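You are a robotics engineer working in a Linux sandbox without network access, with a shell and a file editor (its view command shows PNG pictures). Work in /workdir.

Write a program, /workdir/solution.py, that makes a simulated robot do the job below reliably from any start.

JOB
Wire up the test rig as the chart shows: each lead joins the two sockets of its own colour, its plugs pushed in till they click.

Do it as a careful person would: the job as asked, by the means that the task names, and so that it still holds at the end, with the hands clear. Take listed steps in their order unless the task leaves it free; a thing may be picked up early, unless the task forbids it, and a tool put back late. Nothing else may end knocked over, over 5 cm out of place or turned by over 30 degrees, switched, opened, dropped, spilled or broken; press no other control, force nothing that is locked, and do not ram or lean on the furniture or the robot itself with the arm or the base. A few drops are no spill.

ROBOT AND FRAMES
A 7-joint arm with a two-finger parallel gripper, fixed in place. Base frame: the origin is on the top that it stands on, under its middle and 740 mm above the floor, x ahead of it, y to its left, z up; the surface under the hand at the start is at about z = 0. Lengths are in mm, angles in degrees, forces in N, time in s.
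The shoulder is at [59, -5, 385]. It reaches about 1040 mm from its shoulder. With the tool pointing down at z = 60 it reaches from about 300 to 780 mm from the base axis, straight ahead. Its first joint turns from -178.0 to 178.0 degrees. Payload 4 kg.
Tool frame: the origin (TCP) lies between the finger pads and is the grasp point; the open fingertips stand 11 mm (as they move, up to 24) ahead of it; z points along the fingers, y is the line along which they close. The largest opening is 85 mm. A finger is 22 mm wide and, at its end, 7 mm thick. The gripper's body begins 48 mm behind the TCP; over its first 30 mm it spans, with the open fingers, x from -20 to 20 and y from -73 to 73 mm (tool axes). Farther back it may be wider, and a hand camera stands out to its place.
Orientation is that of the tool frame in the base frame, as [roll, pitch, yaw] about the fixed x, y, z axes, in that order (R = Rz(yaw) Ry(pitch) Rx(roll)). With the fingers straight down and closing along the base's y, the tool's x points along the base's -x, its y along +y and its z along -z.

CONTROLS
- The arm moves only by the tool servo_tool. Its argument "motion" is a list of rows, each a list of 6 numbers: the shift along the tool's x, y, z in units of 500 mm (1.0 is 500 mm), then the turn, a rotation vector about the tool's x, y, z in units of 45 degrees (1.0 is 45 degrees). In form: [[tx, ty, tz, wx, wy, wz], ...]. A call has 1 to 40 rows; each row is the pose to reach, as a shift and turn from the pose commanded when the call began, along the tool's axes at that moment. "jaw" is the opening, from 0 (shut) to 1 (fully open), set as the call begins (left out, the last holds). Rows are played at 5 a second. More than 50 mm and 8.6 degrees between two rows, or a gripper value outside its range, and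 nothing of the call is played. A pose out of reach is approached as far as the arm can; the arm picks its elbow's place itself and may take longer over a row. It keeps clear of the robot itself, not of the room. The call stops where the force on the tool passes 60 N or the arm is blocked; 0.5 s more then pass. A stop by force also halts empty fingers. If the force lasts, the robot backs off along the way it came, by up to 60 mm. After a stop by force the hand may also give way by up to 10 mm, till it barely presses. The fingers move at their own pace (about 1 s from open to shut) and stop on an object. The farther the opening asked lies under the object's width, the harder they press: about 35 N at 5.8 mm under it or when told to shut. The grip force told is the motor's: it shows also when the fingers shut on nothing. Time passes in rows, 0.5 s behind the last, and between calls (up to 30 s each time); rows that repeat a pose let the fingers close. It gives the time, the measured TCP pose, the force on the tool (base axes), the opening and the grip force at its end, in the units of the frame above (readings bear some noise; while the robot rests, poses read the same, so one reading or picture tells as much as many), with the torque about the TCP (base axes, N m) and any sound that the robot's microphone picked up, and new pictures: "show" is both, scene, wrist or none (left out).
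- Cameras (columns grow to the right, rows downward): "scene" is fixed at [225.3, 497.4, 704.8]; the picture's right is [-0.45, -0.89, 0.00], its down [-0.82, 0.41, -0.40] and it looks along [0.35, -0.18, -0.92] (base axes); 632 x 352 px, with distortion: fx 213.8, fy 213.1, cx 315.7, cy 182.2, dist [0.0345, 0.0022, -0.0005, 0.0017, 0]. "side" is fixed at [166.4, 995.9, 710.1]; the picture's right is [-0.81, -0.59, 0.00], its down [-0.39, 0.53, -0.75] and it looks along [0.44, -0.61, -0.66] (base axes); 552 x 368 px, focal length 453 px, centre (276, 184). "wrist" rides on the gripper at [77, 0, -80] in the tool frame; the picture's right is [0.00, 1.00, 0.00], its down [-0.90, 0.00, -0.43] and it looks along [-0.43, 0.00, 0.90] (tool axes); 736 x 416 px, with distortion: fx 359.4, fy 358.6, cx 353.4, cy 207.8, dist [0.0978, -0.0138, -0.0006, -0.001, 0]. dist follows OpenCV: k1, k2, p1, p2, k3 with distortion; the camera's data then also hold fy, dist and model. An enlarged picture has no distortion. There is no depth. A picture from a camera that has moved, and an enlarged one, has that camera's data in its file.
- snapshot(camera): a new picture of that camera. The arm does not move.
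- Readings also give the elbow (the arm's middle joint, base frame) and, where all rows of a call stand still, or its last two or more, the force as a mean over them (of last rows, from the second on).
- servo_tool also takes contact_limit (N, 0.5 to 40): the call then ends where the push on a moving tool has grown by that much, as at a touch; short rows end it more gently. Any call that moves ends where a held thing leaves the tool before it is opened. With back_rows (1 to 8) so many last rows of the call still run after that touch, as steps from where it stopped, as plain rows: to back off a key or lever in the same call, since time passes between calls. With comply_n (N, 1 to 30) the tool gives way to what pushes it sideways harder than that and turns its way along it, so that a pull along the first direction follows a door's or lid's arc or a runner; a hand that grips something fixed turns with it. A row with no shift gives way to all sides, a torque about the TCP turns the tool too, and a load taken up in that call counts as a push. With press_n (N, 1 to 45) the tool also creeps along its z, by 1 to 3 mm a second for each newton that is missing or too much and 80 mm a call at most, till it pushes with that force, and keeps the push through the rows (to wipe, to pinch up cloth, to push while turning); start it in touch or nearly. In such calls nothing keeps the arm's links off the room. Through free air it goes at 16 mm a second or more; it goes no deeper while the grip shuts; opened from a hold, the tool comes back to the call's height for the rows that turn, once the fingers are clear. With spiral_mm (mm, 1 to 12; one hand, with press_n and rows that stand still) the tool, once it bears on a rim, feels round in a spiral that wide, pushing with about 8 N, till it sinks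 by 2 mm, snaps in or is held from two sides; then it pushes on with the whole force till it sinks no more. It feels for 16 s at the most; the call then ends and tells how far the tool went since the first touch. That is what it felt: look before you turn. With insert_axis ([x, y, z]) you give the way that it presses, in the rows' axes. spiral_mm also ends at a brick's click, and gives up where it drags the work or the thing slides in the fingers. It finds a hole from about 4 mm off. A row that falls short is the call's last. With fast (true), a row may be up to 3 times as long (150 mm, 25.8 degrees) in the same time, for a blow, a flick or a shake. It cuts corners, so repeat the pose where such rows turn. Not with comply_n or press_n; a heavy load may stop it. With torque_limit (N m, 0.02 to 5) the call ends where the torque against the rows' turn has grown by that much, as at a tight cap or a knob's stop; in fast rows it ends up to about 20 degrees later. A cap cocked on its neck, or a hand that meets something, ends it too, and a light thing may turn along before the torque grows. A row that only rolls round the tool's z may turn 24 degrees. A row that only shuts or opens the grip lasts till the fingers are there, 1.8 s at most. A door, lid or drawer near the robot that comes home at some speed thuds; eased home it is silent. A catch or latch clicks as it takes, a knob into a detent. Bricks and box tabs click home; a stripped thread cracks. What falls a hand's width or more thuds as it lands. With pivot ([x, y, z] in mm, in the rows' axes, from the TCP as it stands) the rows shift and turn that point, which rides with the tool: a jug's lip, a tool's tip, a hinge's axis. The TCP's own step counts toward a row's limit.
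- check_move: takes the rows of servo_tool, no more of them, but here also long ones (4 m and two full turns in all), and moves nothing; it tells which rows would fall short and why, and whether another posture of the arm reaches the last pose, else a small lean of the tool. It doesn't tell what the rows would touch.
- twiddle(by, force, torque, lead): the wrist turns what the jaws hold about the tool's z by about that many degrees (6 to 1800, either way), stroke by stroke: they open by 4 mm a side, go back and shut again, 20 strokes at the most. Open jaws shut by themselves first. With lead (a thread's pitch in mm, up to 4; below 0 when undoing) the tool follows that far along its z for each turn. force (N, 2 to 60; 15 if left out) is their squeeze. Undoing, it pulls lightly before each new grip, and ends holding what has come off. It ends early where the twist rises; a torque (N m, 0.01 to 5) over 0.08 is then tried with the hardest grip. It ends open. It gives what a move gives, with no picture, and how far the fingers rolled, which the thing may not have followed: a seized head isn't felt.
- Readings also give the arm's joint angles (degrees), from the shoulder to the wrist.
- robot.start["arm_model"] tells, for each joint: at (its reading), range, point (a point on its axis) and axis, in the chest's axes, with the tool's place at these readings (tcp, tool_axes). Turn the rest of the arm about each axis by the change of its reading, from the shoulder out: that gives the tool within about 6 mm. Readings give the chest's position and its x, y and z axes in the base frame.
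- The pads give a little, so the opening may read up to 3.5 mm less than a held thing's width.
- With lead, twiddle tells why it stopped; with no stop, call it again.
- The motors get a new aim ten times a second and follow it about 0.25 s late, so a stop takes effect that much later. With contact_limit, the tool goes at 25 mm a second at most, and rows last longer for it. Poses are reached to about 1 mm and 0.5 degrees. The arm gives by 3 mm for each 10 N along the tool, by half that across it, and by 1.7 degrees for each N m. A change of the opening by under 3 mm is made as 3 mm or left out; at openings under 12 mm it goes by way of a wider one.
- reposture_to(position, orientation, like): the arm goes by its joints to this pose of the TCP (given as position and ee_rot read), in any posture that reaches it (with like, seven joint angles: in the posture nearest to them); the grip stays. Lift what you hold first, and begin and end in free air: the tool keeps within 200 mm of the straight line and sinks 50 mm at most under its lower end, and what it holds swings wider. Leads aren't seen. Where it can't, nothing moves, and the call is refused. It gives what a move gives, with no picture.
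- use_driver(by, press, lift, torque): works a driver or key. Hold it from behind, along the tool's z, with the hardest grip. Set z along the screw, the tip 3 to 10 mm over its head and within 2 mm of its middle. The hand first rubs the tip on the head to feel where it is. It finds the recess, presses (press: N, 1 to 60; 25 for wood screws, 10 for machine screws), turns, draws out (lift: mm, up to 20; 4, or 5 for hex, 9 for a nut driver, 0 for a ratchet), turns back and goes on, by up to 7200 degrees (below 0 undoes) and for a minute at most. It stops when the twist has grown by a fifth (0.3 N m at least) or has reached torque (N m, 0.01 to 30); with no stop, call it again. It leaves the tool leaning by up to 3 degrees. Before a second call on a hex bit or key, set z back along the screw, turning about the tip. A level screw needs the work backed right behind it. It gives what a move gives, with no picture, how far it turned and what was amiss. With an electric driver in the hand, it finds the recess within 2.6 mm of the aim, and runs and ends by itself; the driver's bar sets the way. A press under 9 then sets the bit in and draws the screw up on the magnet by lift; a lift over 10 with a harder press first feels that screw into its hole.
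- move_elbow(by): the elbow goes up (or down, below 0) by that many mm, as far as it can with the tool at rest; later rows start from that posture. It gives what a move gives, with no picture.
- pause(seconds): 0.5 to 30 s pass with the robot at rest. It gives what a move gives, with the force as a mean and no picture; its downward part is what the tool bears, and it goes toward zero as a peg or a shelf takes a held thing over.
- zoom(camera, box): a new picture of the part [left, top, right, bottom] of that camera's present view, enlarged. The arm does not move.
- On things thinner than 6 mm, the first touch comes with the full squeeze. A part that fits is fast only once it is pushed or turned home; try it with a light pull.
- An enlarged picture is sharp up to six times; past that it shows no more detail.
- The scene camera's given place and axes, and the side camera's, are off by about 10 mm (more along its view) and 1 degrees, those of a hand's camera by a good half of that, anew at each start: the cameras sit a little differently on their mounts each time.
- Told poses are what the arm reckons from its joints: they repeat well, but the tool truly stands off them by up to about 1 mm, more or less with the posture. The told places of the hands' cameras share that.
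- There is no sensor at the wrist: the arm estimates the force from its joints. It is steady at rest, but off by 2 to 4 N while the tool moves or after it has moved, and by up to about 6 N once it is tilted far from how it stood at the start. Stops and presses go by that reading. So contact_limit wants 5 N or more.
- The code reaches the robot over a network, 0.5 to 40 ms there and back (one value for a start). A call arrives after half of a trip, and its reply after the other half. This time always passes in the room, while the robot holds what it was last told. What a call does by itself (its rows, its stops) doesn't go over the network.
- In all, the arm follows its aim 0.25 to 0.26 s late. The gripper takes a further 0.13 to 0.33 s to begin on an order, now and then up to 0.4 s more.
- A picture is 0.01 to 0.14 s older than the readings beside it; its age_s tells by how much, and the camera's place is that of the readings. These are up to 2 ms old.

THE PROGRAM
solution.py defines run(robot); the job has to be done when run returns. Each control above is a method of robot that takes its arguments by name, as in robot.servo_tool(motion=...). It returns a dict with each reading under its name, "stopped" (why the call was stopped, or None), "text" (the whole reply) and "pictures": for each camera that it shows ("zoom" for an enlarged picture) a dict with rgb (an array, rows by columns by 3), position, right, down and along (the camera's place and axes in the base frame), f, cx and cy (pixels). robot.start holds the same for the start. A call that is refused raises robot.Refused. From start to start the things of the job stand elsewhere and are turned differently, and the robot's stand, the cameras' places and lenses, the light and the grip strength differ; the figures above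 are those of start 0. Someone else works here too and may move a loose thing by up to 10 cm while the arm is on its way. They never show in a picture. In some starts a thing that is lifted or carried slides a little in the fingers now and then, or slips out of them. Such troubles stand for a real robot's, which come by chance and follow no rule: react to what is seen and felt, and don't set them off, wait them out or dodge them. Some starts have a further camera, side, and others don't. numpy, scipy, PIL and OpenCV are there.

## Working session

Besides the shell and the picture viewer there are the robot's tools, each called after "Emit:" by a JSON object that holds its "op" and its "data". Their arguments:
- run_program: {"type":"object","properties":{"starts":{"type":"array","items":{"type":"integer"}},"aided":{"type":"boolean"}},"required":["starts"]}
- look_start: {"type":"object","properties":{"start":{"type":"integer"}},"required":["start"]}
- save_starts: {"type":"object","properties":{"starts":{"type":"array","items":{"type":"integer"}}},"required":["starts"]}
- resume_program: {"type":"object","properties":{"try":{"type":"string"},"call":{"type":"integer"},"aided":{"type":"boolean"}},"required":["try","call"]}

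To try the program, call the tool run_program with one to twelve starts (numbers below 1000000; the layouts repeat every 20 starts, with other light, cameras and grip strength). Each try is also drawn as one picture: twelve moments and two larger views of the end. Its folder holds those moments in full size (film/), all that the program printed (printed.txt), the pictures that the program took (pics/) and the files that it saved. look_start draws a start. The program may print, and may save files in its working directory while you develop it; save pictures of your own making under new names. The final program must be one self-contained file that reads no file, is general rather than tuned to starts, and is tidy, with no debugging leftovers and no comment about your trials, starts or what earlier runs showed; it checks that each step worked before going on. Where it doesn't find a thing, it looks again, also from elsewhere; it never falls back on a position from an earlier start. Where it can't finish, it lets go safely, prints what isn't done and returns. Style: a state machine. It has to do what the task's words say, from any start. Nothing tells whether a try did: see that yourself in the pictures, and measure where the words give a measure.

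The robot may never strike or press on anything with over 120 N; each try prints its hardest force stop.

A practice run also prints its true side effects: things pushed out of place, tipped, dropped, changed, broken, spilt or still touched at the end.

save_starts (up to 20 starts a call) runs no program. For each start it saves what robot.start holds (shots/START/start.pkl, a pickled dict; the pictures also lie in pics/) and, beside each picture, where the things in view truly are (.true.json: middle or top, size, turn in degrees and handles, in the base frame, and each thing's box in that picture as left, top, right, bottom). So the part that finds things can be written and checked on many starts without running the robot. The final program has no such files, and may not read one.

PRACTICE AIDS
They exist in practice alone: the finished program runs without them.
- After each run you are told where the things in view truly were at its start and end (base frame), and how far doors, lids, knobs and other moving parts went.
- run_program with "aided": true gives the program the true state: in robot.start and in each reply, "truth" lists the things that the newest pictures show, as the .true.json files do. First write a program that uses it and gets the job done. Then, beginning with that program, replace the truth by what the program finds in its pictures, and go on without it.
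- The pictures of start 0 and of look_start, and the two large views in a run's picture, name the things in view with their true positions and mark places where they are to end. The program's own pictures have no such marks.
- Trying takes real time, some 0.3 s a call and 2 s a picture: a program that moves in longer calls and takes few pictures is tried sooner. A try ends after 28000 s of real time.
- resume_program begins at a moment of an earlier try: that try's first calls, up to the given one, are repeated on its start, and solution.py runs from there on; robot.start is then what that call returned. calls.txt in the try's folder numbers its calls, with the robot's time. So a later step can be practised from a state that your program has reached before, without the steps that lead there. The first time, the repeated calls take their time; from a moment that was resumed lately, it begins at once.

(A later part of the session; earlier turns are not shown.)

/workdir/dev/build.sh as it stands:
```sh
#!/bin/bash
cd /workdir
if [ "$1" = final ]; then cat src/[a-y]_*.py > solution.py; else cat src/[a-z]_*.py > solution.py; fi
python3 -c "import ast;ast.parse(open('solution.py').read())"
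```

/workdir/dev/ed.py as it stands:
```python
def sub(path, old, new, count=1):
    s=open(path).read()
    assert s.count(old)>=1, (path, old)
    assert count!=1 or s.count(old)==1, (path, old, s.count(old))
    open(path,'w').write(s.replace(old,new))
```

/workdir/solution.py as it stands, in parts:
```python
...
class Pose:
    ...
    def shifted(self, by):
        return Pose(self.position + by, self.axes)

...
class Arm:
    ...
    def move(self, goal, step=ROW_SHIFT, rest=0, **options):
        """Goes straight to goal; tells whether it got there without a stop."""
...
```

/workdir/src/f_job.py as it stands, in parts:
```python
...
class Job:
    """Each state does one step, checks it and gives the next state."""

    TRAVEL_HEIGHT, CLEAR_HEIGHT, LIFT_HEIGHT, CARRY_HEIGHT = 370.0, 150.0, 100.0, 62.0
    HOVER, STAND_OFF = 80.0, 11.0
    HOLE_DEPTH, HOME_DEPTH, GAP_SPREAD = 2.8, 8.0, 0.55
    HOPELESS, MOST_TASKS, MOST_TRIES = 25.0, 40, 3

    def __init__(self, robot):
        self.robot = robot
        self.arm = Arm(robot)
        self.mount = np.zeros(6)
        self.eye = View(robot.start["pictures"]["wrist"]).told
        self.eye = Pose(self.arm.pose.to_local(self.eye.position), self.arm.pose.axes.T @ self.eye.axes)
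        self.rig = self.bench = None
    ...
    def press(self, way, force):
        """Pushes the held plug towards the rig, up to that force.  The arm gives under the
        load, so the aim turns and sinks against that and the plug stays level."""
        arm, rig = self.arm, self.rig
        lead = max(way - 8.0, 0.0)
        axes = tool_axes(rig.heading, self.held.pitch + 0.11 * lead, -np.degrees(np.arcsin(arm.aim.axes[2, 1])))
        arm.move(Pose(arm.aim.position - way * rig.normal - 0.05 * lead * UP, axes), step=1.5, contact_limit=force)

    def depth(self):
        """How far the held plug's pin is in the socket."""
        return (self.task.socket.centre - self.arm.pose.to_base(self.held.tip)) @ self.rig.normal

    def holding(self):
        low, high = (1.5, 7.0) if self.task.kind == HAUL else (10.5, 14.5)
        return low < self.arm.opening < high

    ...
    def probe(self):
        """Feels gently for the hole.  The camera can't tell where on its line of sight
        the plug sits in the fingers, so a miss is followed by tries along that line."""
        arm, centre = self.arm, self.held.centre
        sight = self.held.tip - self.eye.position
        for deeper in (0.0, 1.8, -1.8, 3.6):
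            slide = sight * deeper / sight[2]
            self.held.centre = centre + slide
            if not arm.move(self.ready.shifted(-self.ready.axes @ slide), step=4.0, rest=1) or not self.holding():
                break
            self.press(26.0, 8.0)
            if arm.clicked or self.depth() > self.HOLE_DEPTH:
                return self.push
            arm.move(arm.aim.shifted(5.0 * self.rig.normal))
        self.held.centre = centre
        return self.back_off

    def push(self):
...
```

View /workdir/runs/042_start30/film.png

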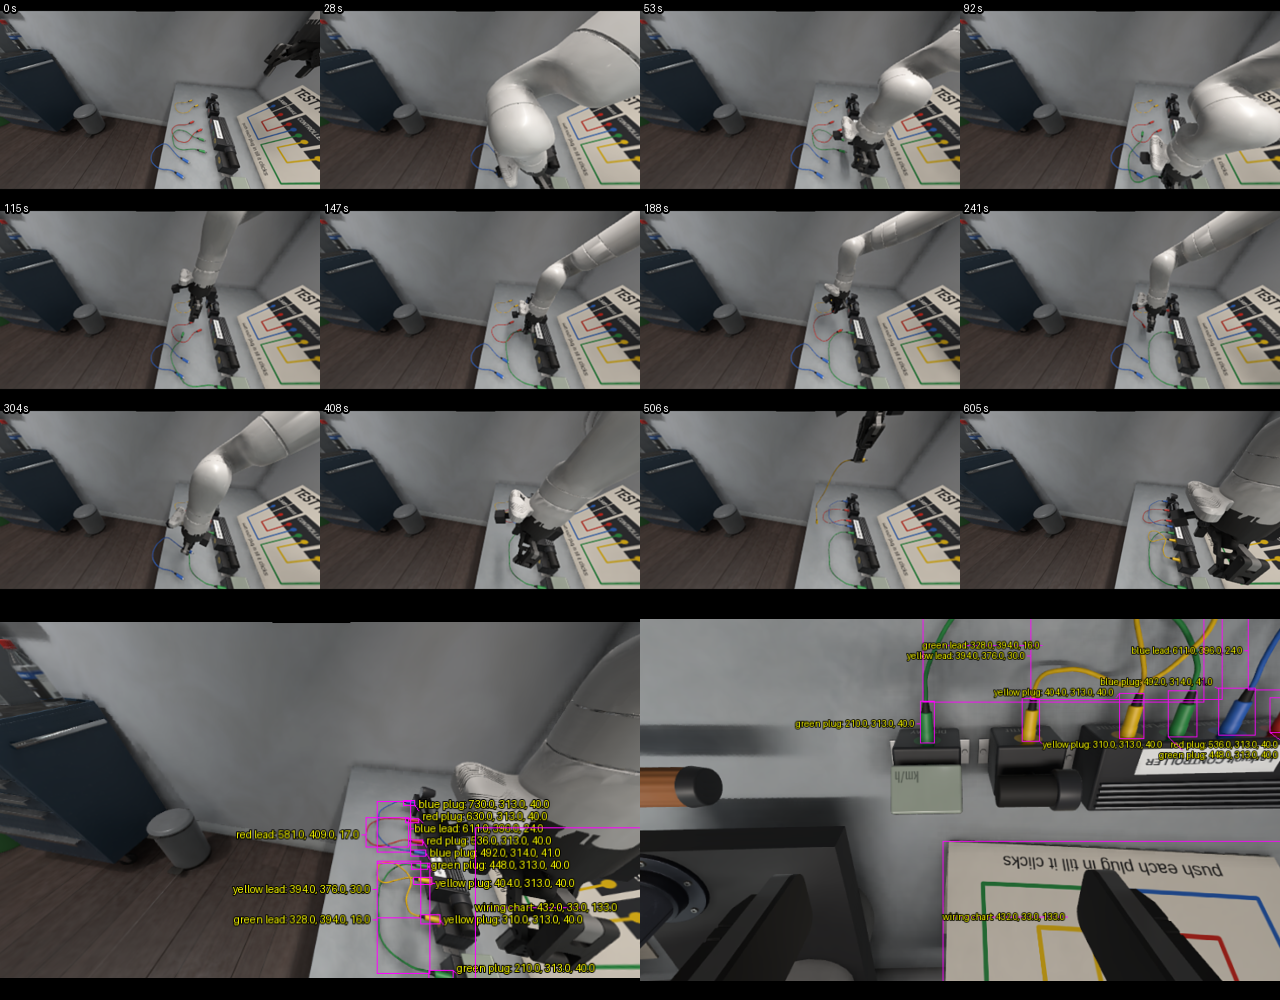

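```bash
cd /workdir; cat > dev/probes.py <<'E'
import re,glob,sys,numpy as np
rows=[]
for f in sorted(sum([glob.glob(f'runs/{p}_*/log.txt') for p in sys.argv[1:]],[])):
    L=open(f).read().split('\n'); i=0
    while i<len(L):
        m=re.search(r'fit_held_plug v\d+ \[(.*?)\].*-> \[(.*?)\] p(\S+) sc\S+ TRUE \[(.*?)\]',L[i])
        if m and i+1<len(L) and 'hole_offset' in L[i+1]:
            pr,est,tr=[np.array(m.group(k).split(),float) for k in (1,2,4)]; p=np.radians(float(m.group(3)))
            j=i+2; pro=[]; pu=[]; cur=pro
            while j<len(L) and ('call' in L[j] and 'stop' in L[j] or 'after p' in L[j]):
                if 'after probe' in L[j]: cur=pu
                elif 'after push' in L[j]: break
                else:
                    at=np.array(re.search(r'at \[(.*?)\]',L[j]).group(1).split(),float); cur.append((at,'snap' in L[j]))
                j+=1
            if pro:
                fw=lambda c: -c[0]*np.cos(p)+c[2]*np.sin(p)+24
                rows.append((f.split('/')[1],est-tr,[fw(est)-a[1] for a,_ in pro],[fw(tr)-a[1] for a,_ in pro],[a[2] for a,_ in pro],any(s for _,s in pro+pu),len(pu),pro[0][0][0]))
        i+=1
one=[r for r in rows if len(r[2])==1]
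print(len(rows),'single',len(one),'clicked',sum(r[5] for r in one))
print('est depth pct',np.percentile([r[2][0] for r in one],[0,2,5,10,25,50,75,100]).round(1))
print('true depth pct',np.percentile([r[3][0] for r in one],[0,2,5,10,25,50,75,100]).round(1))
print('est-true x pct',np.percentile([r[1][0] for r in rows],[0,2,10,50,90,98,100]).round(1),'z',np.percentile([r[1][2] for r in rows],[0,2,10,50,90,98,100]).round(1))
np.set_printoptions(precision=1,suppress=True)
for r in rows:
    if len(r[2])>1 or not r[5]: print(r[0],f'{r[7]:.0f}','err',r[1],'est',np.array(r[2]),'true',np.array(r[3]),'z',np.array(r[4]),'click',r[5],r[6])
E
python3 dev/probes.py 018 019 020 021 022 023 024 025 027 042
```

```text
331 single 318 clicked 316
est depth pct [2.5 2.6 2.8 3.  3.4 3.9 4.5 6.8]
true depth pct [0.7 1.6 1.9 2.3 3.  3.6 4.2 6.4]
est-true x pct [-2.3 -1.9 -1.2 -0.4  0.5  1.2  1.6] z [-1.2 -0.8 -0.6  0.   0.6  1.3  2.2]
019_start21 66 err [-0.3  0.  -0.3] est [-0.8 -4.4  0.1 -4.4] true [-1.1 -4.7 -0.2 -4.7] z [58.5 62.3 58.1 62.3] click False 0
019_start27 -160 err [-0.5  0.9  0.2] est [2.5 3.8] true [2.  3.3] z [59.3 58.8] click True 2
019_start33 23 err [-1.4  0.5  1.8] est [5.9] true [4.5] z [61.3] click False 1
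019_start37 22 err [-0.8 -0.1 -0.3] est [1.7 2.9] true [0.9 2.1] z [58.3 58.7] click True 1
019_start37 258 err [-1.   0.2  0. ] est [0.7 2.5] true [-0.3  1.5] z [59.1 59.5] click True 1
019_start37 -66 err [-0.6  0.3 -0.2] est [2.6 3.9] true [2.  3.3] z [58.2 58.9] click True 1
020_start23 -66 err [ 1.2 -0.8  0. ] est [2.  2.7] true [3.2 3.9] z [59.4 60.7] click True 1
021_start28 -260 err [-0.1 -0.3  0.4] est [1.8 0.8] true [1.7 0.7] z [59.1 59.7] click True 1
021_start28 257 err [-0.6 -0.1  0. ] est [4.2] true [3.6] z [60.3] click False 2
022_start46 -160 err [-0.9  0.1 -0.3] est [2.4 3.8] true [1.5 2.9] z [59.5 60.2] click True 1
022_start57 -22 err [-1.5  0.8  1.1] est [1.9 1.3] true [ 0.5 -0.1] z [61.2 61.1] click True 1
022_start57 -66 err [0.1 0.3 0.2] est [2.1 3.6] true [2.2 3.7] z [59.8 59.9] click True 1
024_start27 -67 err [-0.6  1.5  1.2] est [1.3 0.6] true [0.8 0.1] z [58.1 63. ] click False 1
042_start53 159 err [-0.5  1.4 -0.7] est [ 2.2  0.2  3.1 -0.5] true [ 1.7 -0.3  2.6 -1. ] z [58.4 60.1 58.3 62.9] click False 2
042_start53 259 err [-0.7  0.6  0.3] est [2.6 2.3] true [1.9 1.6] z [58.6 59.2] click True 1
```

```bash
cd /workdir; cp -r src dev/src_042; python3 - <<'E'
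exec(open('dev/ed.py').read())
sub('src/f_job.py','''        """Feels gently for the hole.  The camera can't tell where on its line of sight
        the plug sits in the fingers, so a miss is followed by tries along that line."""
        arm, centre = self.arm, self.held.centre
        sight = self.held.tip - self.eye.position
        for deeper in (0.0, 1.8, -1.8, 3.6):
            slide = sight * deeper / sight[2]
            self.held.centre = centre + slide
            if not arm.move(self.ready.shifted(-self.ready.axes @ slide), step=4.0, rest=1) or not self.holding():
                break
            self.press(26.0, 8.0)
            if arm.clicked or self.depth() > self.HOLE_DEPTH:
                return self.push
            arm.move(arm.aim.shifted(5.0 * self.rig.normal))
        self.held.centre = centre
        return self.back_off
''','''        """Feels for the hole.  The camera can't tell where on its line of sight the plug sits in the
        fingers, so a shallow touch is followed by others along that line, and the deepest is taken."""
        sight = self.held.tip - self.eye.position
        starts = [self.ready.shifted(-self.ready.axes @ sight * deeper / sight[2]) for deeper in (0.0, 1.8, -1.8, 3.6)]
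        depths = []
        for start in starts:
            if not self.touch(start):
                return self.back_off
            depths.append(self.depth())
            if self.arm.clicked or depths[-1] > self.HOLE_DEPTH:
                return self.push
            self.arm.move(self.arm.aim.shifted(5.0 * self.rig.normal))
        likely = max(depths) > min(self.RIM_DEPTH, min(depths) + self.HOLE_DEPTH)
        return self.push if likely and self.touch(starts[np.argmax(depths)]) else self.back_off
''')
sub('src/f_job.py','''    def depth(self):
''','''    def touch(self, start):
        """Sets the pin gently against the rig, from that pose; tells whether it got there with the plug."""
        if not self.arm.move(start, step=4.0, rest=1) or not self.holding():
            return False
        self.press(26.0, 8.0)
        return True

    def depth(self):
''')
sub('src/f_job.py','''    HOLE_DEPTH, HOME_DEPTH, GAP_SPREAD = 2.8, 8.0, 0.55
''','''    RIM_DEPTH, HOLE_DEPTH, HOME_DEPTH, GAP_SPREAD = 1.5, 2.8, 8.0, 0.55
''')
E
awk 'length>120' src/f_job.py
dev/build.sh
cat >> solution.py <<'E'

_fh=fit_held_plug; _k=[0]
def fit_held_plug(v,hand,b):
    h=_fh(v,hand,b); s=h.tip-_J[0].eye.position; d=(1.5,-1.5,-2.5,2.2,-3.3)[_k[0]%5]; _k[0]+=1
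    h.centre=h.centre+s*d/s[2]; _inj.append(d); return h
_inj=[]
_run=run
def run(robot):
    _run(robot); print(_inj)
E
```

```text
(no output)
```

Emit:
{"op": "run_program", "data": {"starts": [53,44], "aided": true}}

```text
start 53: the program ran to its end; ended at 762 s after 475 calls; force stops 0; side effects: none; picture: runs/043_start53/film.png
truly, at the start (base frame, mm): blue lead middle [245.0, 528.0, 3.0]; blue plug middle [286.0, 428.0, 7.0], turned -176.0 degrees; blue plug middle [215.0, 429.0, 7.0], turned -176.0 degrees; red lead middle [480.0, 448.0, 3.0]; red plug middle [492.0, 344.0, 6.0], turned 167.0 degrees; red plug middle [424.0, 360.0, 6.0], turned 167.0 degrees; yellow lead middle [591.0, 548.0, 0.0]; yellow plug middle [623.0, 449.0, 6.0], turned 179.0 degrees; yellow plug middle [555.0, 450.0, 6.0], turned 179.0 degrees; green lead middle [249.0, 447.0, 3.0]; green plug middle [297.0, 353.0, 6.0], turned -173.0 degrees; green plug middle [228.0, 344.0, 6.0], turned -172.0 degrees
truly, at the end (base frame, mm): blue lead middle [508.0, 396.0, 24.0]; blue plug middle [630.0, 313.0, 41.0], turned -179.0 degrees; blue plug middle [392.0, 314.0, 41.0], turned 180.0 degrees; red lead middle [482.0, 409.0, 17.0]; red plug middle [530.0, 314.0, 41.0], turned -180.0 degrees; red plug middle [436.0, 313.0, 40.0], turned -180.0 degrees; yellow lead middle [258.0, 410.0, 21.0]; yellow plug middle [304.0, 313.0, 41.0], turned 180.0 degrees; yellow plug middle [210.0, 314.0, 41.0], turned -179.0 degrees; green lead middle [228.0, 393.0, 16.0]; green plug middle [348.0, 313.0, 41.0], turned -179.0 degrees; green plug middle [110.0, 313.0, 40.0], turned 180.0 degrees; wiring chart middle [400.0, 27.0, 133.0], turned -170.0 degrees
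lo su, R1+ ov ve, Rh ap gr pu re, R2 L in al pr5 pu re, B1 H in la re, B2+, B2 L in la re, B2+, G1 H in al pr5 pu re, G2 L in al pr5 pu re, Y1+, Y2 L in la re, Y2+ ov ve fi
[1.5, -1.5, -2.5, 2.2, -3.3, 1.5, -1.5, -2.5, 2.2, -3.3, 1.5]

start 44: the program ran to its end; ended at 852 s after 546 calls; force stops 0; side effects: none; picture: runs/043_start44/film.png
truly, at the start (base frame, mm): blue lead middle [187.0, 476.0, 3.0]; blue plug middle [161.0, 374.0, 6.0], turned 147.0 degrees; blue plug middle [103.0, 412.0, 6.0], turned 147.0 degrees; red lead middle [486.0, 492.0, 3.0]; red plug middle [485.0, 384.0, 6.0], turned 157.0 degrees; red plug middle [422.0, 411.0, 6.0], turned 157.0 degrees; yellow lead middle [609.0, 520.0, 2.0]; yellow plug middle [597.0, 416.0, 6.0], turned 154.0 degrees; yellow plug middle [534.0, 446.0, 6.0], turned 154.0 degrees; green lead middle [315.0, 462.0, 3.0]; green plug middle [353.0, 364.0, 6.0], turned -178.0 degrees; green plug middle [283.0, 362.0, 6.0], turned -178.0 degrees; wiring chart middle [369.0, 96.0, 133.0], turned -180.0 degrees
truly, at the end (base frame, mm): blue lead middle [509.0, 396.0, 23.0]; blue plug middle [630.0, 313.0, 40.0], turned -179.0 degrees; blue plug middle [392.0, 313.0, 40.0], turned 180.0 degrees; red lead middle [478.0, 409.0, 17.0]; red plug middle [530.0, 313.0, 40.0], turned -179.0 degrees; red plug middle [436.0, 313.0, 40.0], turned 180.0 degrees; yellow lead middle [259.0, 410.0, 20.0]; yellow plug middle [304.0, 314.0, 41.0], turned 180.0 degrees; yellow plug middle [210.0, 313.0, 40.0], turned 180.0 degrees; green lead middle [229.0, 394.0, 17.0]; green plug middle [348.0, 313.0, 40.0], turned -180.0 degrees; green plug middle [110.0, 313.0, 40.0], turned 179.0 degrees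; wiring chart middle [369.0, 96.0, 133.0], turned -180.0 degrees
lo su, G1 H in la re, G2 L in al pr2 pu re, G2 L in la re, G2+ ov ve, Gh ap gr pu re, Y1 H in la re, Y2+, Y2 L in al pr5 pu re, R1 H in al pr5 pu re, R2+, B1 H in al pr5 pu re, B2 L in la re, B2+ ov ve, Bh ap gr pu re ov ve fi
[1.5, -1.5, -2.5, 2.2, -3.3, 1.5, -1.5, -2.5, 2.2, -3.3, 1.5, -1.5]
```

```bash
cd /workdir; for s in 53 44; do echo == $s; grep -E "call [0-9]+ stop|after pu|fit_held|measure_seat" runs/043_start$s/log.txt | sed -E 's/stopped in row//; s/ \| heard None//; s/F\[[^]]*\]//; s/ +/ /g' | cut -c1-130 | head -64; done
```

```text
== 53
 fit_held_plug v23 [-5.1 0. 19.5] p-1.4 -> [-5.5 0.9 19.5] p-1.4 sc1.00 TRUE [-4.5 0.4 19.4] p-1
 call 60 stop: 11: LIMIT w12.2 at [158.9 25.4 60.5]
 call 61 stop: 18: LIMIT w12.2 at [158.4 19.8 61.2]
 after push: tip-socket [ 0.3 -11.1 0.7] rot [179.6, -0.5, 90.6]
 measure_seating [29, 30, 31, 32, 33] r160:3.1/-5
 measure_seating [34, 35, 36] r160:1.5/0
 call 95 stop: 16: LIMIT | heard snap w12.2 at [158.7 17.5 59.5]
 after push: tip-socket [ -0.4 -10.6 -0.1] rot [179.4, -1.4, 90.5]
 fit_held_plug v45 [-5. 0. 20.3] p-1.4 -> [-5.6 0.8 20.3] p-1.4 sc1.00 TRUE [-4.7 -0.4 20.4] p-1
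 call 126 stop: 10: LIMIT w12.2 at [65.1 25.3 59.4]
 call 129 stop: 11: LIMIT w12.2 at [65.4 25.9 58.9]
 call 132 stop: 9: LIMIT w12.2 at [65.4 25.2 58.7]
 call 135 stop: 11: LIMIT w12.2 at [65.5 29.1 62.1]
 call 138 stop: 8: LIMIT w12.2 at [65.5 25.6 57.5]
 call 139 stop: 21: LIMIT | heard snap w12.2 at [64.6 16.4 58.9]
 after push: tip-socket [ 0.1 -11.4 0.3] rot [179.8, -0.8, 90.6]
 fit_held_plug v55 [-4.9 -0. 19.5] p-1.6 -> [-4.7 0.9 19.5] p-1.5 sc1.00 TRUE [-3.8 -0.1 19.5] p0
 fit_held_plug v64 [-5.5 -0. 19.5] p-1.4 -> [-5.8 0.9 19.5] p-1.4 sc1.00 TRUE [-4.3 -0.6 19. ] p-1
 call 202 stop: 12: LIMIT w12.2 at [21.3 26.3 60.5]
 call 203 stop: 17: LIMIT | heard snap w12.2 at [20.7 19. 60.5]
 after push: tip-socket [ 0.6 -13. -0.8] rot [179.8, -0.5, 90.6]
 fit_held_plug v74 [-4.8 -0. 19.5] p-1.6 -> [-4.6 1.2 19.5] p-1.6 sc1.00 TRUE [-3.3 -0. 18.5] p-1
 fit_held_plug v83 [-5.4 -0. 19.5] p-1.4 -> [-5.6 1. 19.5] p3.6 sc1.00 TRUE [-4. -0.5 18.2] p4
 call 261 stop: 13: LIMIT w12.2 at [258.7 26.9 58.8]
 call 262 stop: 19: LIMIT | heard snap w12.2 at [258.6 19.9 58.9]
 after push: tip-socket [ 0.1 -12.8 -1. ] rot [179.5, 4.3, 90.5]
 fit_held_plug v93 [-4.8 0. 18.5] p-1.3 -> [-4.4 0.9 18.5] p-1.5 sc1.00 TRUE [-4.1 0.1 19.3] p-1
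 call 298 stop: 11: LIMIT w12.2 at [-260.9 23.7 57.5]
 call 301 stop: 11: LIMIT w12.2 at [-261.1 25.4 57.4]
 call 304 stop: 8: LIMIT w12.2 at [-260.7 25.6 56.1]
 call 307 stop: 11: LIMIT w12.2 at [-260.6 27.2 59. ]
 call 310 stop: 9: LIMIT w12.2 at [-260.7 25.5 56.4]
 call 311 stop: 21: LIMIT | heard snap w12.2 at [-260.8 15.3 58.6]
 after push: tip-socket [ 0.2 -11.1 1.6] rot [179.9, -1.0, 90.1]
 fit_held_plug v103 [-5.2 -0. 20.3] p-1.3 -> [-5.9 1.3 20.3] p-2.0 sc1.00 TRUE [-4.5 0.3 20.1] p-1
 call 342 stop: 8: LIMIT w12.2 at [-23.3 27.8 59.5]
 call 345 stop: 10: LIMIT w12.2 at [-22.9 24.3 58.4]
 call 348 stop: 8: LIMIT w12.2 at [-23.1 25. 57.2]
 call 351 stop: 11: LIMIT w12.2 at [-22.8 25.7 58.2]
 call 354 stop: 8: LIMIT w12.2 at [-23.4 27. 60.5]
 call 355 stop: 20: LIMIT | heard snap w12.2 at [-23.3 17.1 61.2]
 after push: tip-socket [ 0.6 -9.8 3.6] rot [179.5, -1.2, 90.2]
 fit_held_plug v113 [-5.2 0. 19.6] p-1.7 -> [-5. 0.8 19.6] p-1.7 sc1.00 TRUE [-4.6 -0.1 19.5] p-2
 call 391 stop: 12: LIMIT w12.2 at [-67.1 25.6 60.7]
 call 392 stop: 17: LIMIT | heard snap w12.2 at [-67.4 18.1 60.8]
 after push: tip-socket [ 0. -12.8 -0.9] rot [179.6, -1.0, 90.3]
 fit_held_plug v123 [-4.8 0. 19.3] p-1.5 -> [-5.4 0.9 19.3] p-1.4 sc1.00 TRUE [-4.9 0.3 19.1] p-1
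 fit_held_plug v132 [-5. -0. 19.4] p-1.4 -> [-5.2 0.9 19.4] p-1.2 sc1.00 TRUE [-3.5 -0.1 19. ] p1
 call 450 stop: 14: LIMIT w12.2 at [-161. 23.5 59.9]
 call 451 stop: 17: LIMIT | heard snap w12.2 at [-161.1 18. 60.4]
 after push: tip-socket [ 0.3 -12.7 -0.4] rot [179.7, -0.5, 90.3]
 measure_seating [138, 139, 140, 141, 142] r160:0.5/-1 r66:0.9/-1 y-66:0.2/-2 g-22:0.5/-2 b260:0.2/1 b22:0.5/-3 y-160:0.3/-3 g-260
== 44
 fit_held_plug v30 [-4.8 -0. 18.7] p-1.5 -> [-5.4 1.3 18.7] p-7.6 sc0.99 TRUE [-4.2 0.1 19.5] p-1
 fit_held_plug v39 [-4.9 -0. 19.1] p-1.3 -> [-5.2 1. 19.1] p-1.1 sc0.98 TRUE [-3.2 -0.1 18.3] p5
 call 96 stop: 11: LIMIT w12.5 at [-260.4 25. 59.1]
 call 99 stop: 12: LIMIT w12.5 at [-260.2 24.6 58.3]
 call 100 stop: 20: LIMIT | heard snap w12.5 at [-260.3 16.9 58.5]
 after push: tip-socket [ 0.1 -10.5 0.8] rot [179.9, -0.7, 90.0]
 fit_held_plug v49 [-5.4 -0. 19.9] p-1.5 -> [-4.9 1. 19.9] p-2.2 sc0.97 TRUE [-4.9 -0.2 20.5] p-1
 fit_held_plug v58 [-5.1 -0. 19.5] p-1.6 -> [-5.3 0.9 19.5] p-1.9 sc0.96 TRUE [-4.1 0.5 18.7] p2
 call 158 stop: 14: LIMIT w12.5 at [-22.7 23.8 60.4]
 call 159 stop: 15: LIMIT w12.8 at [-22.9 20.3 61.2]
 after push: tip-socket [ 0.1 -10.7 -0.4] rot [179.6, -1.5, 90.4]
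 measure_seating [64, 65, 66, 67, 68] g-22:5.4/-1 g-259:-0.2/1
 measure_seating [69, 70, 71] g-22:5.5/0 g-259:0.2/0
 call 192 stop: 18: LIMIT | heard snap w12.5 at [-22.9 19.4 59.8]
 after push: tip-socket [ -0.6 -10.3 -0.2] rot [179.5, -2.2, 90.7]
 fit_held_plug v80 [-5.7 0. 19.8] p-1.4 -> [-5.5 0.8 19.8] p-1.3 sc1.00 TRUE [-5.3 0.4 20.4] p-1
 call 225 stop: 11: LIMIT w12.5 at [-105.8 61.5 27. ]
 fit_held_plug v89 [-5. -0. 19.] p-1.3 -> [-5.8 0.6 19. ] p5.8 sc1.00 TRUE [-2.9 0.4 17.2] p7
 call 255 stop: 13: LIMIT w12.5 at [-66.7 26.7 57.8]
 call 256 stop: 15: LIMIT | heard snap w12.5 at [-66.6 20. 57.8]
 after push: tip-socket [ -0.1 -13.7 -1.2] rot [179.7, 6.7, 90.0]
 fit_held_plug v99 [-5.3 0. 19.9] p-1.8 -> [-5.8 0.7 20. ] p-1.7 sc1.00 TRUE [-5.2 -0.3 20.1] p-0
 call 286 stop: 11: LIMIT w12.5 at [-160.5 25.2 59.5]
 call 289 stop: 10: LIMIT w12.5 at [-160.6 26.6 59. ]
 call 292 stop: 6: LIMIT w12.5 at [-160.4 27.9 57.9]
 call 295 stop: 9: LIMIT w12.5 at [-161.3 27.6 59.5]
 call 298 stop: 8: LIMIT w12.5 at [-160.6 26.2 58.4]
 call 299 stop: 20: LIMIT | heard snap w12.5 at [-160.2 17.9 59.9]
 after push: tip-socket [ 0.1 -9.8 1.3] rot [-179.9, -1.6, 90.0]
 fit_held_plug v109 [-4.9 0. 19. ] p-1.5 -> [-5. 0.8 19. ] p-1.5 sc0.96 TRUE [-4.7 0.8 19.3] p-2
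 call 335 stop: 10: LIMIT w12.5 at [65.2 24.2 57.9]
 call 338 stop: 12: LIMIT w12.5 at [65.6 24.6 56.5]
 call 341 stop: 9: LIMIT w12.5 at [65.1 25. 55.4]
 call 344 stop: 10: LIMIT w12.5 at [65.3 26.9 57.9]
 call 347 stop: 9: LIMIT w12.5 at [65.5 25. 56.3]
 call 348 stop: 20: LIMIT | heard snap w12.5 at [65.2 16.3 58.4]
 after push: tip-socket [ 0.4 -9.6 2.2] rot [179.5, -0.9, 90.5]
 fit_held_plug v119 [-6. -0. 19.3] p-1.5 -> [-4.2 0.4 19.3] p-1.4 sc0.95 TRUE [-4.4 0.4 19.7] p-1
 call 379 stop: 12: LIMIT w12.5 at [159.1 25.4 60.2]
 call 380 stop: 20: LIMIT | heard snap w12.8 at [158.9 14.9 60.5]
 after push: tip-socket [ -0. -15.6 -0.5] rot [179.4, -0.2, 90.5]
 fit_held_plug v129 [-5.2 0. 20.3] p-1.3 -> [-5.6 0.5 20.3] p-1.2 sc0.99 TRUE [-5.1 0.1 20.6] p-2
 call 416 stop: 7: LIMIT w12.5 at [21.9 28.4 57.5]
 call 419 stop: 8: LIMIT w12.5 at [21.5 28.2 59.3]
 call 422 stop: 6: LIMIT w12.5 at [21.6 28.4 53.6]
 call 425 stop: 11: LIMIT w12.5 at [21.4 25.3 59. ]
 call 428 stop: 11: LIMIT w12.5 at [21.6 26.1 59.6]
 call 429 stop: 18: LIMIT | heard snap w12.5 at [21.1 19. 60.3]
 after push: tip-socket [-0.3 -7. 3.9] rot [179.7, -0.1, 90.3]
 fit_held_plug v139 [-5.3 -0. 21.6] p6.4 -> [-5.5 0.9 21.6] p6.5 sc0.99 TRUE [-4.5 0.6 21.4] p9
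 fit_held_plug v148 [-5.3 0. 20.4] p-1.3 -> [-5.4 0.7 20.4] p-0.9 sc1.00 TRUE [-4.4 0.1 19.7] p3
 call 487 stop: 10: LIMIT w12.5 at [259.4 24.7 59.4]
 call 488 stop: 19: LIMIT | heard snap w12.5 at [258.9 18.1 59.5]
 after push: tip-socket [ 0.7 -9.7 0.8] rot [179.3, -0.3, 90.6]
 measure_seating [154, 155, 156, 157, 158] r66:-0.0/1 r160:0.4/-1 y-66:0.5/-2 g-22:0.1/0 b22:-0.1/1 b259:0.7/1 y-160:-0.5/0 g-259:
 measure_seating [159, 160, 161] r66:-0.5/0 r160:0.2/0 b22:-0.2/0 b259:-0.1/1
 call 522 stop: 20: LIMIT w12.8 at [259. 10.9 59. ]
 after push: tip-socket [ 0.2 -18. -0.1] rot [179.5, -1.2, 90.8]
 measure_seating [166, 167, 168, 169, 170] r66:0.1/0 r160:-0.0/0 y-66:0.5/-2 g-22:0.0/0 b22:-0.1/0 b259:0.0/1 y-160:-0.3/0 g-259:0
```

```bash
cd /workdir; dev/build.sh final; md5sum solution.py; wc -l solution.py; awk 'length>120' solution.py; grep -n -E "pickle|open\(|LOG|truth" solution.py; python3 -m pyflakes solution.py 2>&1 | head; cp solution.py dev/final_044.py
```

```text
7abaaaf73d511df3cc145c8b9896291d  solution.py
1474 solution.py
python3.13: No module named pyflakes
```

Emit:
{"op": "run_program", "data": {"starts": [11010,12111,13212,14313,15414,16515,17616,18717,19818,20919]}}

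```text
start 11010: the program ran to its end; ended at 593 s after 356 calls; force stops 0; side effects: none; picture: runs/044_start11010/film.png
truly, at the start (base frame, mm): blue lead middle [289.0, 543.0, 1.0]; blue plug middle [290.0, 438.0, 6.0], turned 161.0 degrees; blue plug middle [225.0, 460.0, 6.0], turned 161.0 degrees; red lead middle [443.0, 461.0, 3.0]; red plug middle [531.0, 405.0, 6.0], turned -141.0 degrees; red plug middle [478.0, 361.0, 6.0], turned -142.0 degrees; yellow lead middle [669.0, 468.0, 3.0]; yellow plug middle [758.0, 412.0, 6.0], turned -142.0 degrees; yellow plug middle [704.0, 369.0, 6.0], turned -142.0 degrees; green lead middle [399.0, 455.0, 5.0]; green plug middle [419.0, 356.0, 7.0], turned 170.0 degrees; green plug middle [353.0, 359.0, 6.0], turned 175.0 degrees; wiring chart middle [432.0, 33.0, 133.0], turned 176.0 degrees
truly, at the end (base frame, mm): blue lead middle [607.0, 396.0, 23.0]; blue plug middle [730.0, 313.0, 40.0], turned -179.0 degrees; blue plug middle [492.0, 313.0, 40.0], turned -180.0 degrees; red lead middle [584.0, 409.0, 17.0]; red plug middle [630.0, 313.0, 40.0], turned -180.0 degrees; red plug middle [536.0, 313.0, 40.0], turned -180.0 degrees; yellow lead middle [356.0, 409.0, 19.0]; yellow plug middle [404.0, 313.0, 40.0], turned -180.0 degrees; yellow plug middle [310.0, 313.0, 40.0], turned 180.0 degrees; green lead middle [328.0, 395.0, 18.0]; green plug middle [448.0, 313.0, 40.0], turned -179.0 degrees; green plug middle [210.0, 313.0, 40.0], turned 180.0 degrees; wiring chart middle [432.0, 33.0, 133.0], turned 176.0 degrees

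start 12111: the program ran to its end; ended at 559 s after 330 calls; force stops 0; side effects: none; picture: runs/044_start12111/film.png
truly, at the start (base frame, mm): blue lead middle [48.0, 456.0, 3.0]; blue plug middle [130.0, 391.0, 6.0], turned -148.0 degrees; blue plug middle [72.0, 354.0, 6.0], turned -148.0 degrees; red lead middle [420.0, 519.0, 2.0]; red plug middle [454.0, 420.0, 6.0], turned 180.0 degrees; red plug middle [385.0, 421.0, 6.0], turned 180.0 degrees; yellow lead middle [664.0, 486.0, 3.0]; yellow plug middle [674.0, 382.0, 6.0], turned 166.0 degrees; yellow plug middle [606.0, 398.0, 6.0], turned 166.0 degrees; green lead middle [261.0, 510.0, 3.0]; green plug middle [331.0, 432.0, 6.0], turned -158.0 degrees; green plug middle [267.0, 406.0, 6.0], turned -158.0 degrees; wiring chart middle [475.0, 73.0, 133.0], turned 175.0 degrees
truly, at the end (base frame, mm): blue lead middle [507.0, 396.0, 22.0]; blue plug middle [630.0, 313.0, 40.0], turned -179.0 degrees; blue plug middle [392.0, 313.0, 40.0], turned 180.0 degrees; red lead middle [485.0, 409.0, 16.0]; red plug middle [530.0, 313.0, 40.0], turned -180.0 degrees; red plug middle [436.0, 313.0, 40.0], turned 180.0 degrees; yellow lead middle [255.0, 410.0, 19.0]; yellow plug middle [304.0, 313.0, 40.0], turned -180.0 degrees; yellow plug middle [210.0, 313.0, 40.0], turned -180.0 degrees; green lead middle [229.0, 394.0, 16.0]; green plug middle [348.0, 313.0, 40.0], turned -180.0 degrees; green plug middle [110.0, 313.0, 40.0], turned 180.0 degrees; wiring chart middle [475.0, 73.0, 133.0], turned 175.0 degrees

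start 13212: the program ran to its end; ended at 533 s after 330 calls; force stops 0; side effects: none; picture: runs/044_start13212/film.png
truly, at the start (base frame, mm): blue lead middle [192.0, 555.0, 0.0]; blue plug middle [277.0, 493.0, 6.0], turned -145.0 degrees; blue plug middle [220.0, 454.0, 6.0], turned -145.0 degrees; red lead middle [456.0, 470.0, 4.0]; red plug middle [533.0, 399.0, 6.0], turned -156.0 degrees; red plug middle [464.0, 362.0, 6.0], turned -157.0 degrees; yellow lead middle [694.0, 549.0, 0.0]; yellow plug middle [714.0, 446.0, 6.0], turned 172.0 degrees; yellow plug middle [647.0, 455.0, 6.0], turned 172.0 degrees; green lead middle [370.0, 468.0, 4.0]; green plug middle [386.0, 361.0, 6.0], turned 171.0 degrees; green plug middle [321.0, 381.0, 6.0], turned 173.0 degrees; scrap tray middle [-210.0, 439.0, 15.0], turned 180.0 degrees
truly, at the end (base frame, mm): blue lead middle [612.0, 396.0, 23.0]; blue plug middle [730.0, 313.0, 40.0], turned -180.0 degrees; blue plug middle [492.0, 313.0, 40.0], turned -180.0 degrees; red lead middle [583.0, 409.0, 17.0]; red plug middle [630.0, 313.0, 40.0], turned -180.0 degrees; red plug middle [536.0, 313.0, 40.0], turned -180.0 degrees; yellow lead middle [354.0, 410.0, 19.0]; yellow plug middle [404.0, 313.0, 40.0], turned -180.0 degrees; yellow plug middle [310.0, 313.0, 40.0], turned -180.0 degrees; green lead middle [327.0, 393.0, 19.0]; green plug middle [210.0, 313.0, 40.0], turned 0.0 degrees; green plug middle [448.0, 313.0, 40.0], turned 0.0 degrees

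start 14313: the program ran to its end; ended at 632 s after 375 calls; force stops 0; side effects: none; picture: runs/044_start14313/film.png
truly, at the start (base frame, mm): blue lead middle [245.0, 528.0, 3.0]; blue plug middle [286.0, 428.0, 7.0], turned -176.0 degrees; blue plug middle [215.0, 429.0, 7.0], turned -176.0 degrees; red lead middle [480.0, 448.0, 3.0]; red plug middle [492.0, 344.0, 6.0], turned 167.0 degrees; red plug middle [424.0, 360.0, 6.0], turned 167.0 degrees; yellow lead middle [591.0, 548.0, 0.0]; yellow plug middle [623.0, 449.0, 6.0], turned 179.0 degrees; yellow plug middle [555.0, 450.0, 6.0], turned 179.0 degrees; green lead middle [249.0, 447.0, 3.0]; green plug middle [297.0, 353.0, 6.0], turned -173.0 degrees; green plug middle [228.0, 344.0, 6.0], turned -172.0 degrees; wiring chart middle [400.0, 27.0, 133.0], turned -170.0 degrees
truly, at the end (base frame, mm): blue lead middle [512.0, 396.0, 23.0]; blue plug middle [630.0, 313.0, 40.0], turned -179.0 degrees; blue plug middle [392.0, 313.0, 40.0], turned -180.0 degrees; red lead middle [485.0, 409.0, 17.0]; red plug middle [530.0, 313.0, 40.0], turned -180.0 degrees; red plug middle [436.0, 313.0, 40.0], turned 180.0 degrees; yellow lead middle [255.0, 410.0, 19.0]; yellow plug middle [304.0, 313.0, 40.0], turned -180.0 degrees; yellow plug middle [210.0, 313.0, 40.0], turned 180.0 degrees; green lead middle [228.0, 394.0, 16.0]; green plug middle [348.0, 313.0, 40.0], turned -180.0 degrees; green plug middle [110.0, 313.0, 40.0], turned 180.0 degrees; wiring chart middle [400.0, 27.0, 133.0], turned -170.0 degrees

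start 15414: the program ran to its end; ended at 661 s after 389 calls; force stops 0; side effects: none; picture: runs/044_start15414/film.png
truly, at the start (base frame, mm): blue lead middle [289.0, 490.0, 3.0]; blue plug middle [257.0, 389.0, 7.0], turned 144.0 degrees; blue plug middle [202.0, 433.0, 6.0], turned 144.0 degrees; red lead middle [550.0, 482.0, 3.0]; red plug middle [575.0, 380.0, 6.0], turned 175.0 degrees; red plug middle [507.0, 386.0, 6.0], turned 175.0 degrees; yellow lead middle [706.0, 486.0, 3.0]; yellow plug middle [739.0, 386.0, 6.0], turned 179.0 degrees; yellow plug middle [669.0, 388.0, 6.0], turned 179.0 degrees; green lead middle [329.0, 462.0, 4.0]; green plug middle [414.0, 402.0, 6.0], turned -146.0 degrees; green plug middle [359.0, 360.0, 6.0], turned -144.0 degrees; wiring chart middle [412.0, 41.0, 133.0], turned -171.0 degrees
truly, at the end (base frame, mm): blue lead middle [606.0, 396.0, 22.0]; blue plug middle [730.0, 313.0, 40.0], turned -179.0 degrees; blue plug middle [492.0, 313.0, 40.0], turned 180.0 degrees; red lead middle [587.0, 409.0, 16.0]; red plug middle [630.0, 313.0, 40.0], turned -179.0 degrees; red plug middle [536.0, 313.0, 40.0], turned -180.0 degrees; yellow lead middle [357.0, 410.0, 19.0]; yellow plug middle [404.0, 313.0, 40.0], turned -180.0 degrees; yellow plug middle [310.0, 313.0, 40.0], turned -180.0 degrees; green lead middle [330.0, 394.0, 17.0]; green plug middle [448.0, 313.0, 40.0], turned -179.0 degrees; green plug middle [210.0, 313.0, 40.0], turned 180.0 degrees; wiring chart middle [412.0, 41.0, 133.0], turned -171.0 degrees

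start 16515: the program ran to its end; ended at 617 s after 384 calls; force stops 0; side effects: none; picture: runs/044_start16515/film.png
truly, at the start (base frame, mm): blue lead middle [178.0, 449.0, 3.0]; blue plug middle [259.0, 382.0, 6.0], turned -149.0 degrees; blue plug middle [200.0, 346.0, 6.0], turned -149.0 degrees; red lead middle [565.0, 478.0, 4.0]; red plug middle [560.0, 381.0, 6.0], turned 157.0 degrees; red plug middle [500.0, 389.0, 6.0], turned 158.0 degrees; yellow lead middle [573.0, 555.0, 0.0]; yellow plug middle [636.0, 469.0, 6.0], turned -164.0 degrees; yellow plug middle [567.0, 452.0, 6.0], turned -163.0 degrees; green lead middle [331.0, 455.0, 3.0]; green plug middle [395.0, 372.0, 6.0], turned -162.0 degrees; green plug middle [329.0, 350.0, 6.0], turned -162.0 degrees; wiring chart middle [402.0, 33.0, 133.0], turned 179.0 degrees
truly, at the end (base frame, mm): blue lead middle [607.0, 396.0, 22.0]; blue plug middle [730.0, 313.0, 40.0], turned -179.0 degrees; blue plug middle [492.0, 313.0, 40.0], turned 180.0 degrees; red lead middle [587.0, 409.0, 16.0]; red plug middle [630.0, 313.0, 40.0], turned -180.0 degrees; red plug middle [536.0, 313.0, 40.0], turned -180.0 degrees; yellow lead middle [357.0, 410.0, 19.0]; yellow plug middle [404.0, 313.0, 40.0], turned -180.0 degrees; yellow plug middle [310.0, 313.0, 40.0], turned -180.0 degrees; green lead middle [329.0, 394.0, 16.0]; green plug middle [448.0, 313.0, 40.0], turned -180.0 degrees; green plug middle [210.0, 313.0, 40.0], turned 180.0 degrees

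start 17616: the program ran to its end; ended at 565 s after 327 calls; force stops 0; side effects: none; picture: runs/044_start17616/film.png
truly, at the start (base frame, mm): blue lead middle [177.0, 492.0, 3.0]; blue plug middle [219.0, 396.0, 6.0], turned -175.0 degrees; blue plug middle [150.0, 390.0, 6.0], turned -175.0 degrees; red lead middle [370.0, 498.0, 4.0]; red plug middle [436.0, 416.0, 6.0], turned -159.0 degrees; red plug middle [368.0, 390.0, 7.0], turned -163.0 degrees; yellow lead middle [638.0, 549.0, 1.0]; yellow plug middle [620.0, 445.0, 6.0], turned 151.0 degrees; yellow plug middle [561.0, 478.0, 6.0], turned 151.0 degrees; green lead middle [327.0, 500.0, 4.0]; green plug middle [326.0, 395.0, 6.0], turned 161.0 degrees; green plug middle [260.0, 418.0, 6.0], turned 160.0 degrees
truly, at the end (base frame, mm): blue lead middle [507.0, 396.0, 22.0]; blue plug middle [630.0, 313.0, 40.0], turned -180.0 degrees; blue plug middle [392.0, 313.0, 40.0], turned 180.0 degrees; red lead middle [484.0, 409.0, 16.0]; red plug middle [530.0, 313.0, 40.0], turned -180.0 degrees; red plug middle [436.0, 313.0, 40.0], turned -180.0 degrees; yellow lead middle [259.0, 410.0, 19.0]; yellow plug middle [304.0, 313.0, 40.0], turned -180.0 degrees; yellow plug middle [210.0, 313.0, 40.0], turned 180.0 degrees; green lead middle [227.0, 393.0, 18.0]; green plug middle [110.0, 313.0, 40.0], turned -1.0 degrees; green plug middle [348.0, 313.0, 40.0], turned 0.0 degrees

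start 18717: the program ran to its end; ended at 561 s after 326 calls; force stops 0; side effects: none; picture: runs/044_start18717/film.png
truly, at the start (base frame, mm): blue lead middle [400.0, 684.0, 3.0]; blue plug middle [332.0, 604.0, 6.0], turned 120.0 degrees; blue plug middle [297.0, 664.0, 6.0], turned 120.0 degrees; red lead middle [415.0, 340.0, 2.0]; red plug middle [311.0, 314.0, 6.0], turned 87.0 degrees; red plug middle [322.0, 376.0, 6.0], turned 87.0 degrees; yellow lead middle [456.0, 231.0, -1.0]; yellow plug middle [360.0, 190.0, 6.0], turned 95.0 degrees; yellow plug middle [355.0, 258.0, 6.0], turned 94.0 degrees; green lead middle [409.0, 474.0, 3.0]; green plug middle [313.0, 427.0, 6.0], turned 94.0 degrees; green plug middle [310.0, 496.0, 6.0], turned 99.0 degrees
truly, at the end (base frame, mm): blue lead middle [297.0, 291.0, 24.0]; blue plug middle [213.0, 170.0, 40.0], turned 90.0 degrees; blue plug middle [213.0, 408.0, 40.0], turned 89.0 degrees; red lead middle [309.0, 319.0, 17.0]; red plug middle [213.0, 270.0, 40.0], turned 90.0 degrees; red plug middle [213.0, 364.0, 40.0], turned 90.0 degrees; yellow lead middle [310.0, 539.0, 19.0]; yellow plug middle [213.0, 496.0, 40.0], turned 90.0 degrees; yellow plug middle [213.0, 590.0, 40.0], turned 89.0 degrees; green lead middle [294.0, 571.0, 16.0]; green plug middle [213.0, 452.0, 40.0], turned 90.0 degrees; green plug middle [213.0, 690.0, 40.0], turned 89.0 degrees; wiring chart middle [-99.0, 556.0, 133.0], turned 96.0 degrees

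start 19818: the program ran to its end; ended at 555 s after 324 calls; force stops 0; side effects: none; picture: runs/044_start19818/film.png
truly, at the start (base frame, mm): blue lead middle [112.0, 453.0, 3.0]; blue plug middle [181.0, 373.0, 6.0], turned -158.0 degrees; blue plug middle [117.0, 348.0, 6.0], turned -158.0 degrees; red lead middle [538.0, 493.0, 3.0]; red plug middle [537.0, 388.0, 6.0], turned 160.0 degrees; red plug middle [472.0, 412.0, 6.0], turned 160.0 degrees; yellow lead middle [695.0, 462.0, 3.0]; yellow plug middle [684.0, 358.0, 6.0], turned 155.0 degrees; yellow plug middle [622.0, 387.0, 6.0], turned 155.0 degrees; green lead middle [306.0, 503.0, 3.0]; green plug middle [377.0, 425.0, 6.0], turned -157.0 degrees; green plug middle [313.0, 398.0, 6.0], turned -157.0 degrees; wiring chart middle [456.0, 91.0, 133.0], turned 178.0 degrees
truly, at the end (base frame, mm): blue lead middle [557.0, 396.0, 23.0]; blue plug middle [680.0, 313.0, 40.0], turned -179.0 degrees; blue plug middle [442.0, 313.0, 40.0], turned 180.0 degrees; red lead middle [536.0, 409.0, 17.0]; red plug middle [580.0, 313.0, 40.0], turned -180.0 degrees; red plug middle [486.0, 313.0, 40.0], turned -180.0 degrees; yellow lead middle [308.0, 409.0, 19.0]; yellow plug middle [354.0, 313.0, 40.0], turned -180.0 degrees; yellow plug middle [260.0, 313.0, 40.0], turned 180.0 degrees; green lead middle [279.0, 394.0, 16.0]; green plug middle [398.0, 313.0, 40.0], turned -180.0 degrees; green plug middle [160.0, 313.0, 40.0], turned 180.0 degrees; wiring chart middle [456.0, 91.0, 133.0], turned 178.0 degrees

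start 20919: the program ran to its end; ended at 599 s after 355 calls; force stops 0; side effects: none; picture: runs/044_start20919/film.png
truly, at the start (base frame, mm): blue lead middle [362.0, 729.0, 3.0]; blue plug middle [279.0, 665.0, 6.0], turned 109.0 degrees; blue plug middle [257.0, 730.0, 6.0], turned 109.0 degrees; red lead middle [390.0, 376.0, 3.0]; red plug middle [298.0, 325.0, 6.0], turned 99.0 degrees; red plug middle [287.0, 394.0, 6.0], turned 99.0 degrees; yellow lead middle [392.0, 193.0, 3.0]; yellow plug middle [287.0, 185.0, 6.0], turned 75.0 degrees; yellow plug middle [305.0, 252.0, 6.0], turned 75.0 degrees; green lead middle [425.0, 468.0, 4.0]; green plug middle [328.0, 426.0, 7.0], turned 93.0 degrees; green plug middle [323.0, 498.0, 6.0], turned 94.0 degrees
truly, at the end (base frame, mm): blue lead middle [296.0, 291.0, 23.0]; blue plug middle [213.0, 170.0, 40.0], turned 90.0 degrees; blue plug middle [213.0, 408.0, 40.0], turned 90.0 degrees; red lead middle [309.0, 318.0, 17.0]; red plug middle [213.0, 270.0, 40.0], turned 90.0 degrees; red plug middle [213.0, 364.0, 40.0], turned 90.0 degrees; yellow lead middle [310.0, 541.0, 19.0]; yellow plug middle [213.0, 496.0, 40.0], turned 90.0 degrees; yellow plug middle [213.0, 590.0, 40.0], turned 89.0 degrees; green lead middle [294.0, 570.0, 16.0]; green plug middle [213.0, 452.0, 40.0], turned 90.0 degrees; green plug middle [213.0, 690.0, 40.0], turned 89.0 degrees
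```

```bash
cd /workdir; wc -c runs/044_*/printed.txt; python3 - <<'E'
import glob,cv2,numpy as np
ims=[]
for s in (13212,17616):
    fs=sorted(glob.glob(f'runs/044_start{s}/pics/*_wrist.png'))[-5:]
    ims.append(np.hstack([cv2.resize(cv2.imread(f),(640,362)) for f in fs[::2]]))
cv2.imwrite('dev/a.png',np.vstack(ims))
E
```

```text
0 runs/044_start11010/printed.txt
0 runs/044_start12111/printed.txt
0 runs/044_start13212/printed.txt
0 runs/044_start14313/printed.txt
0 runs/044_start15414/printed.txt
0 runs/044_start16515/printed.txt
0 runs/044_start17616/printed.txt
0 runs/044_start18717/printed.txt
0 runs/044_start19818/printed.txt
0 runs/044_start20919/printed.txt
0 total
```

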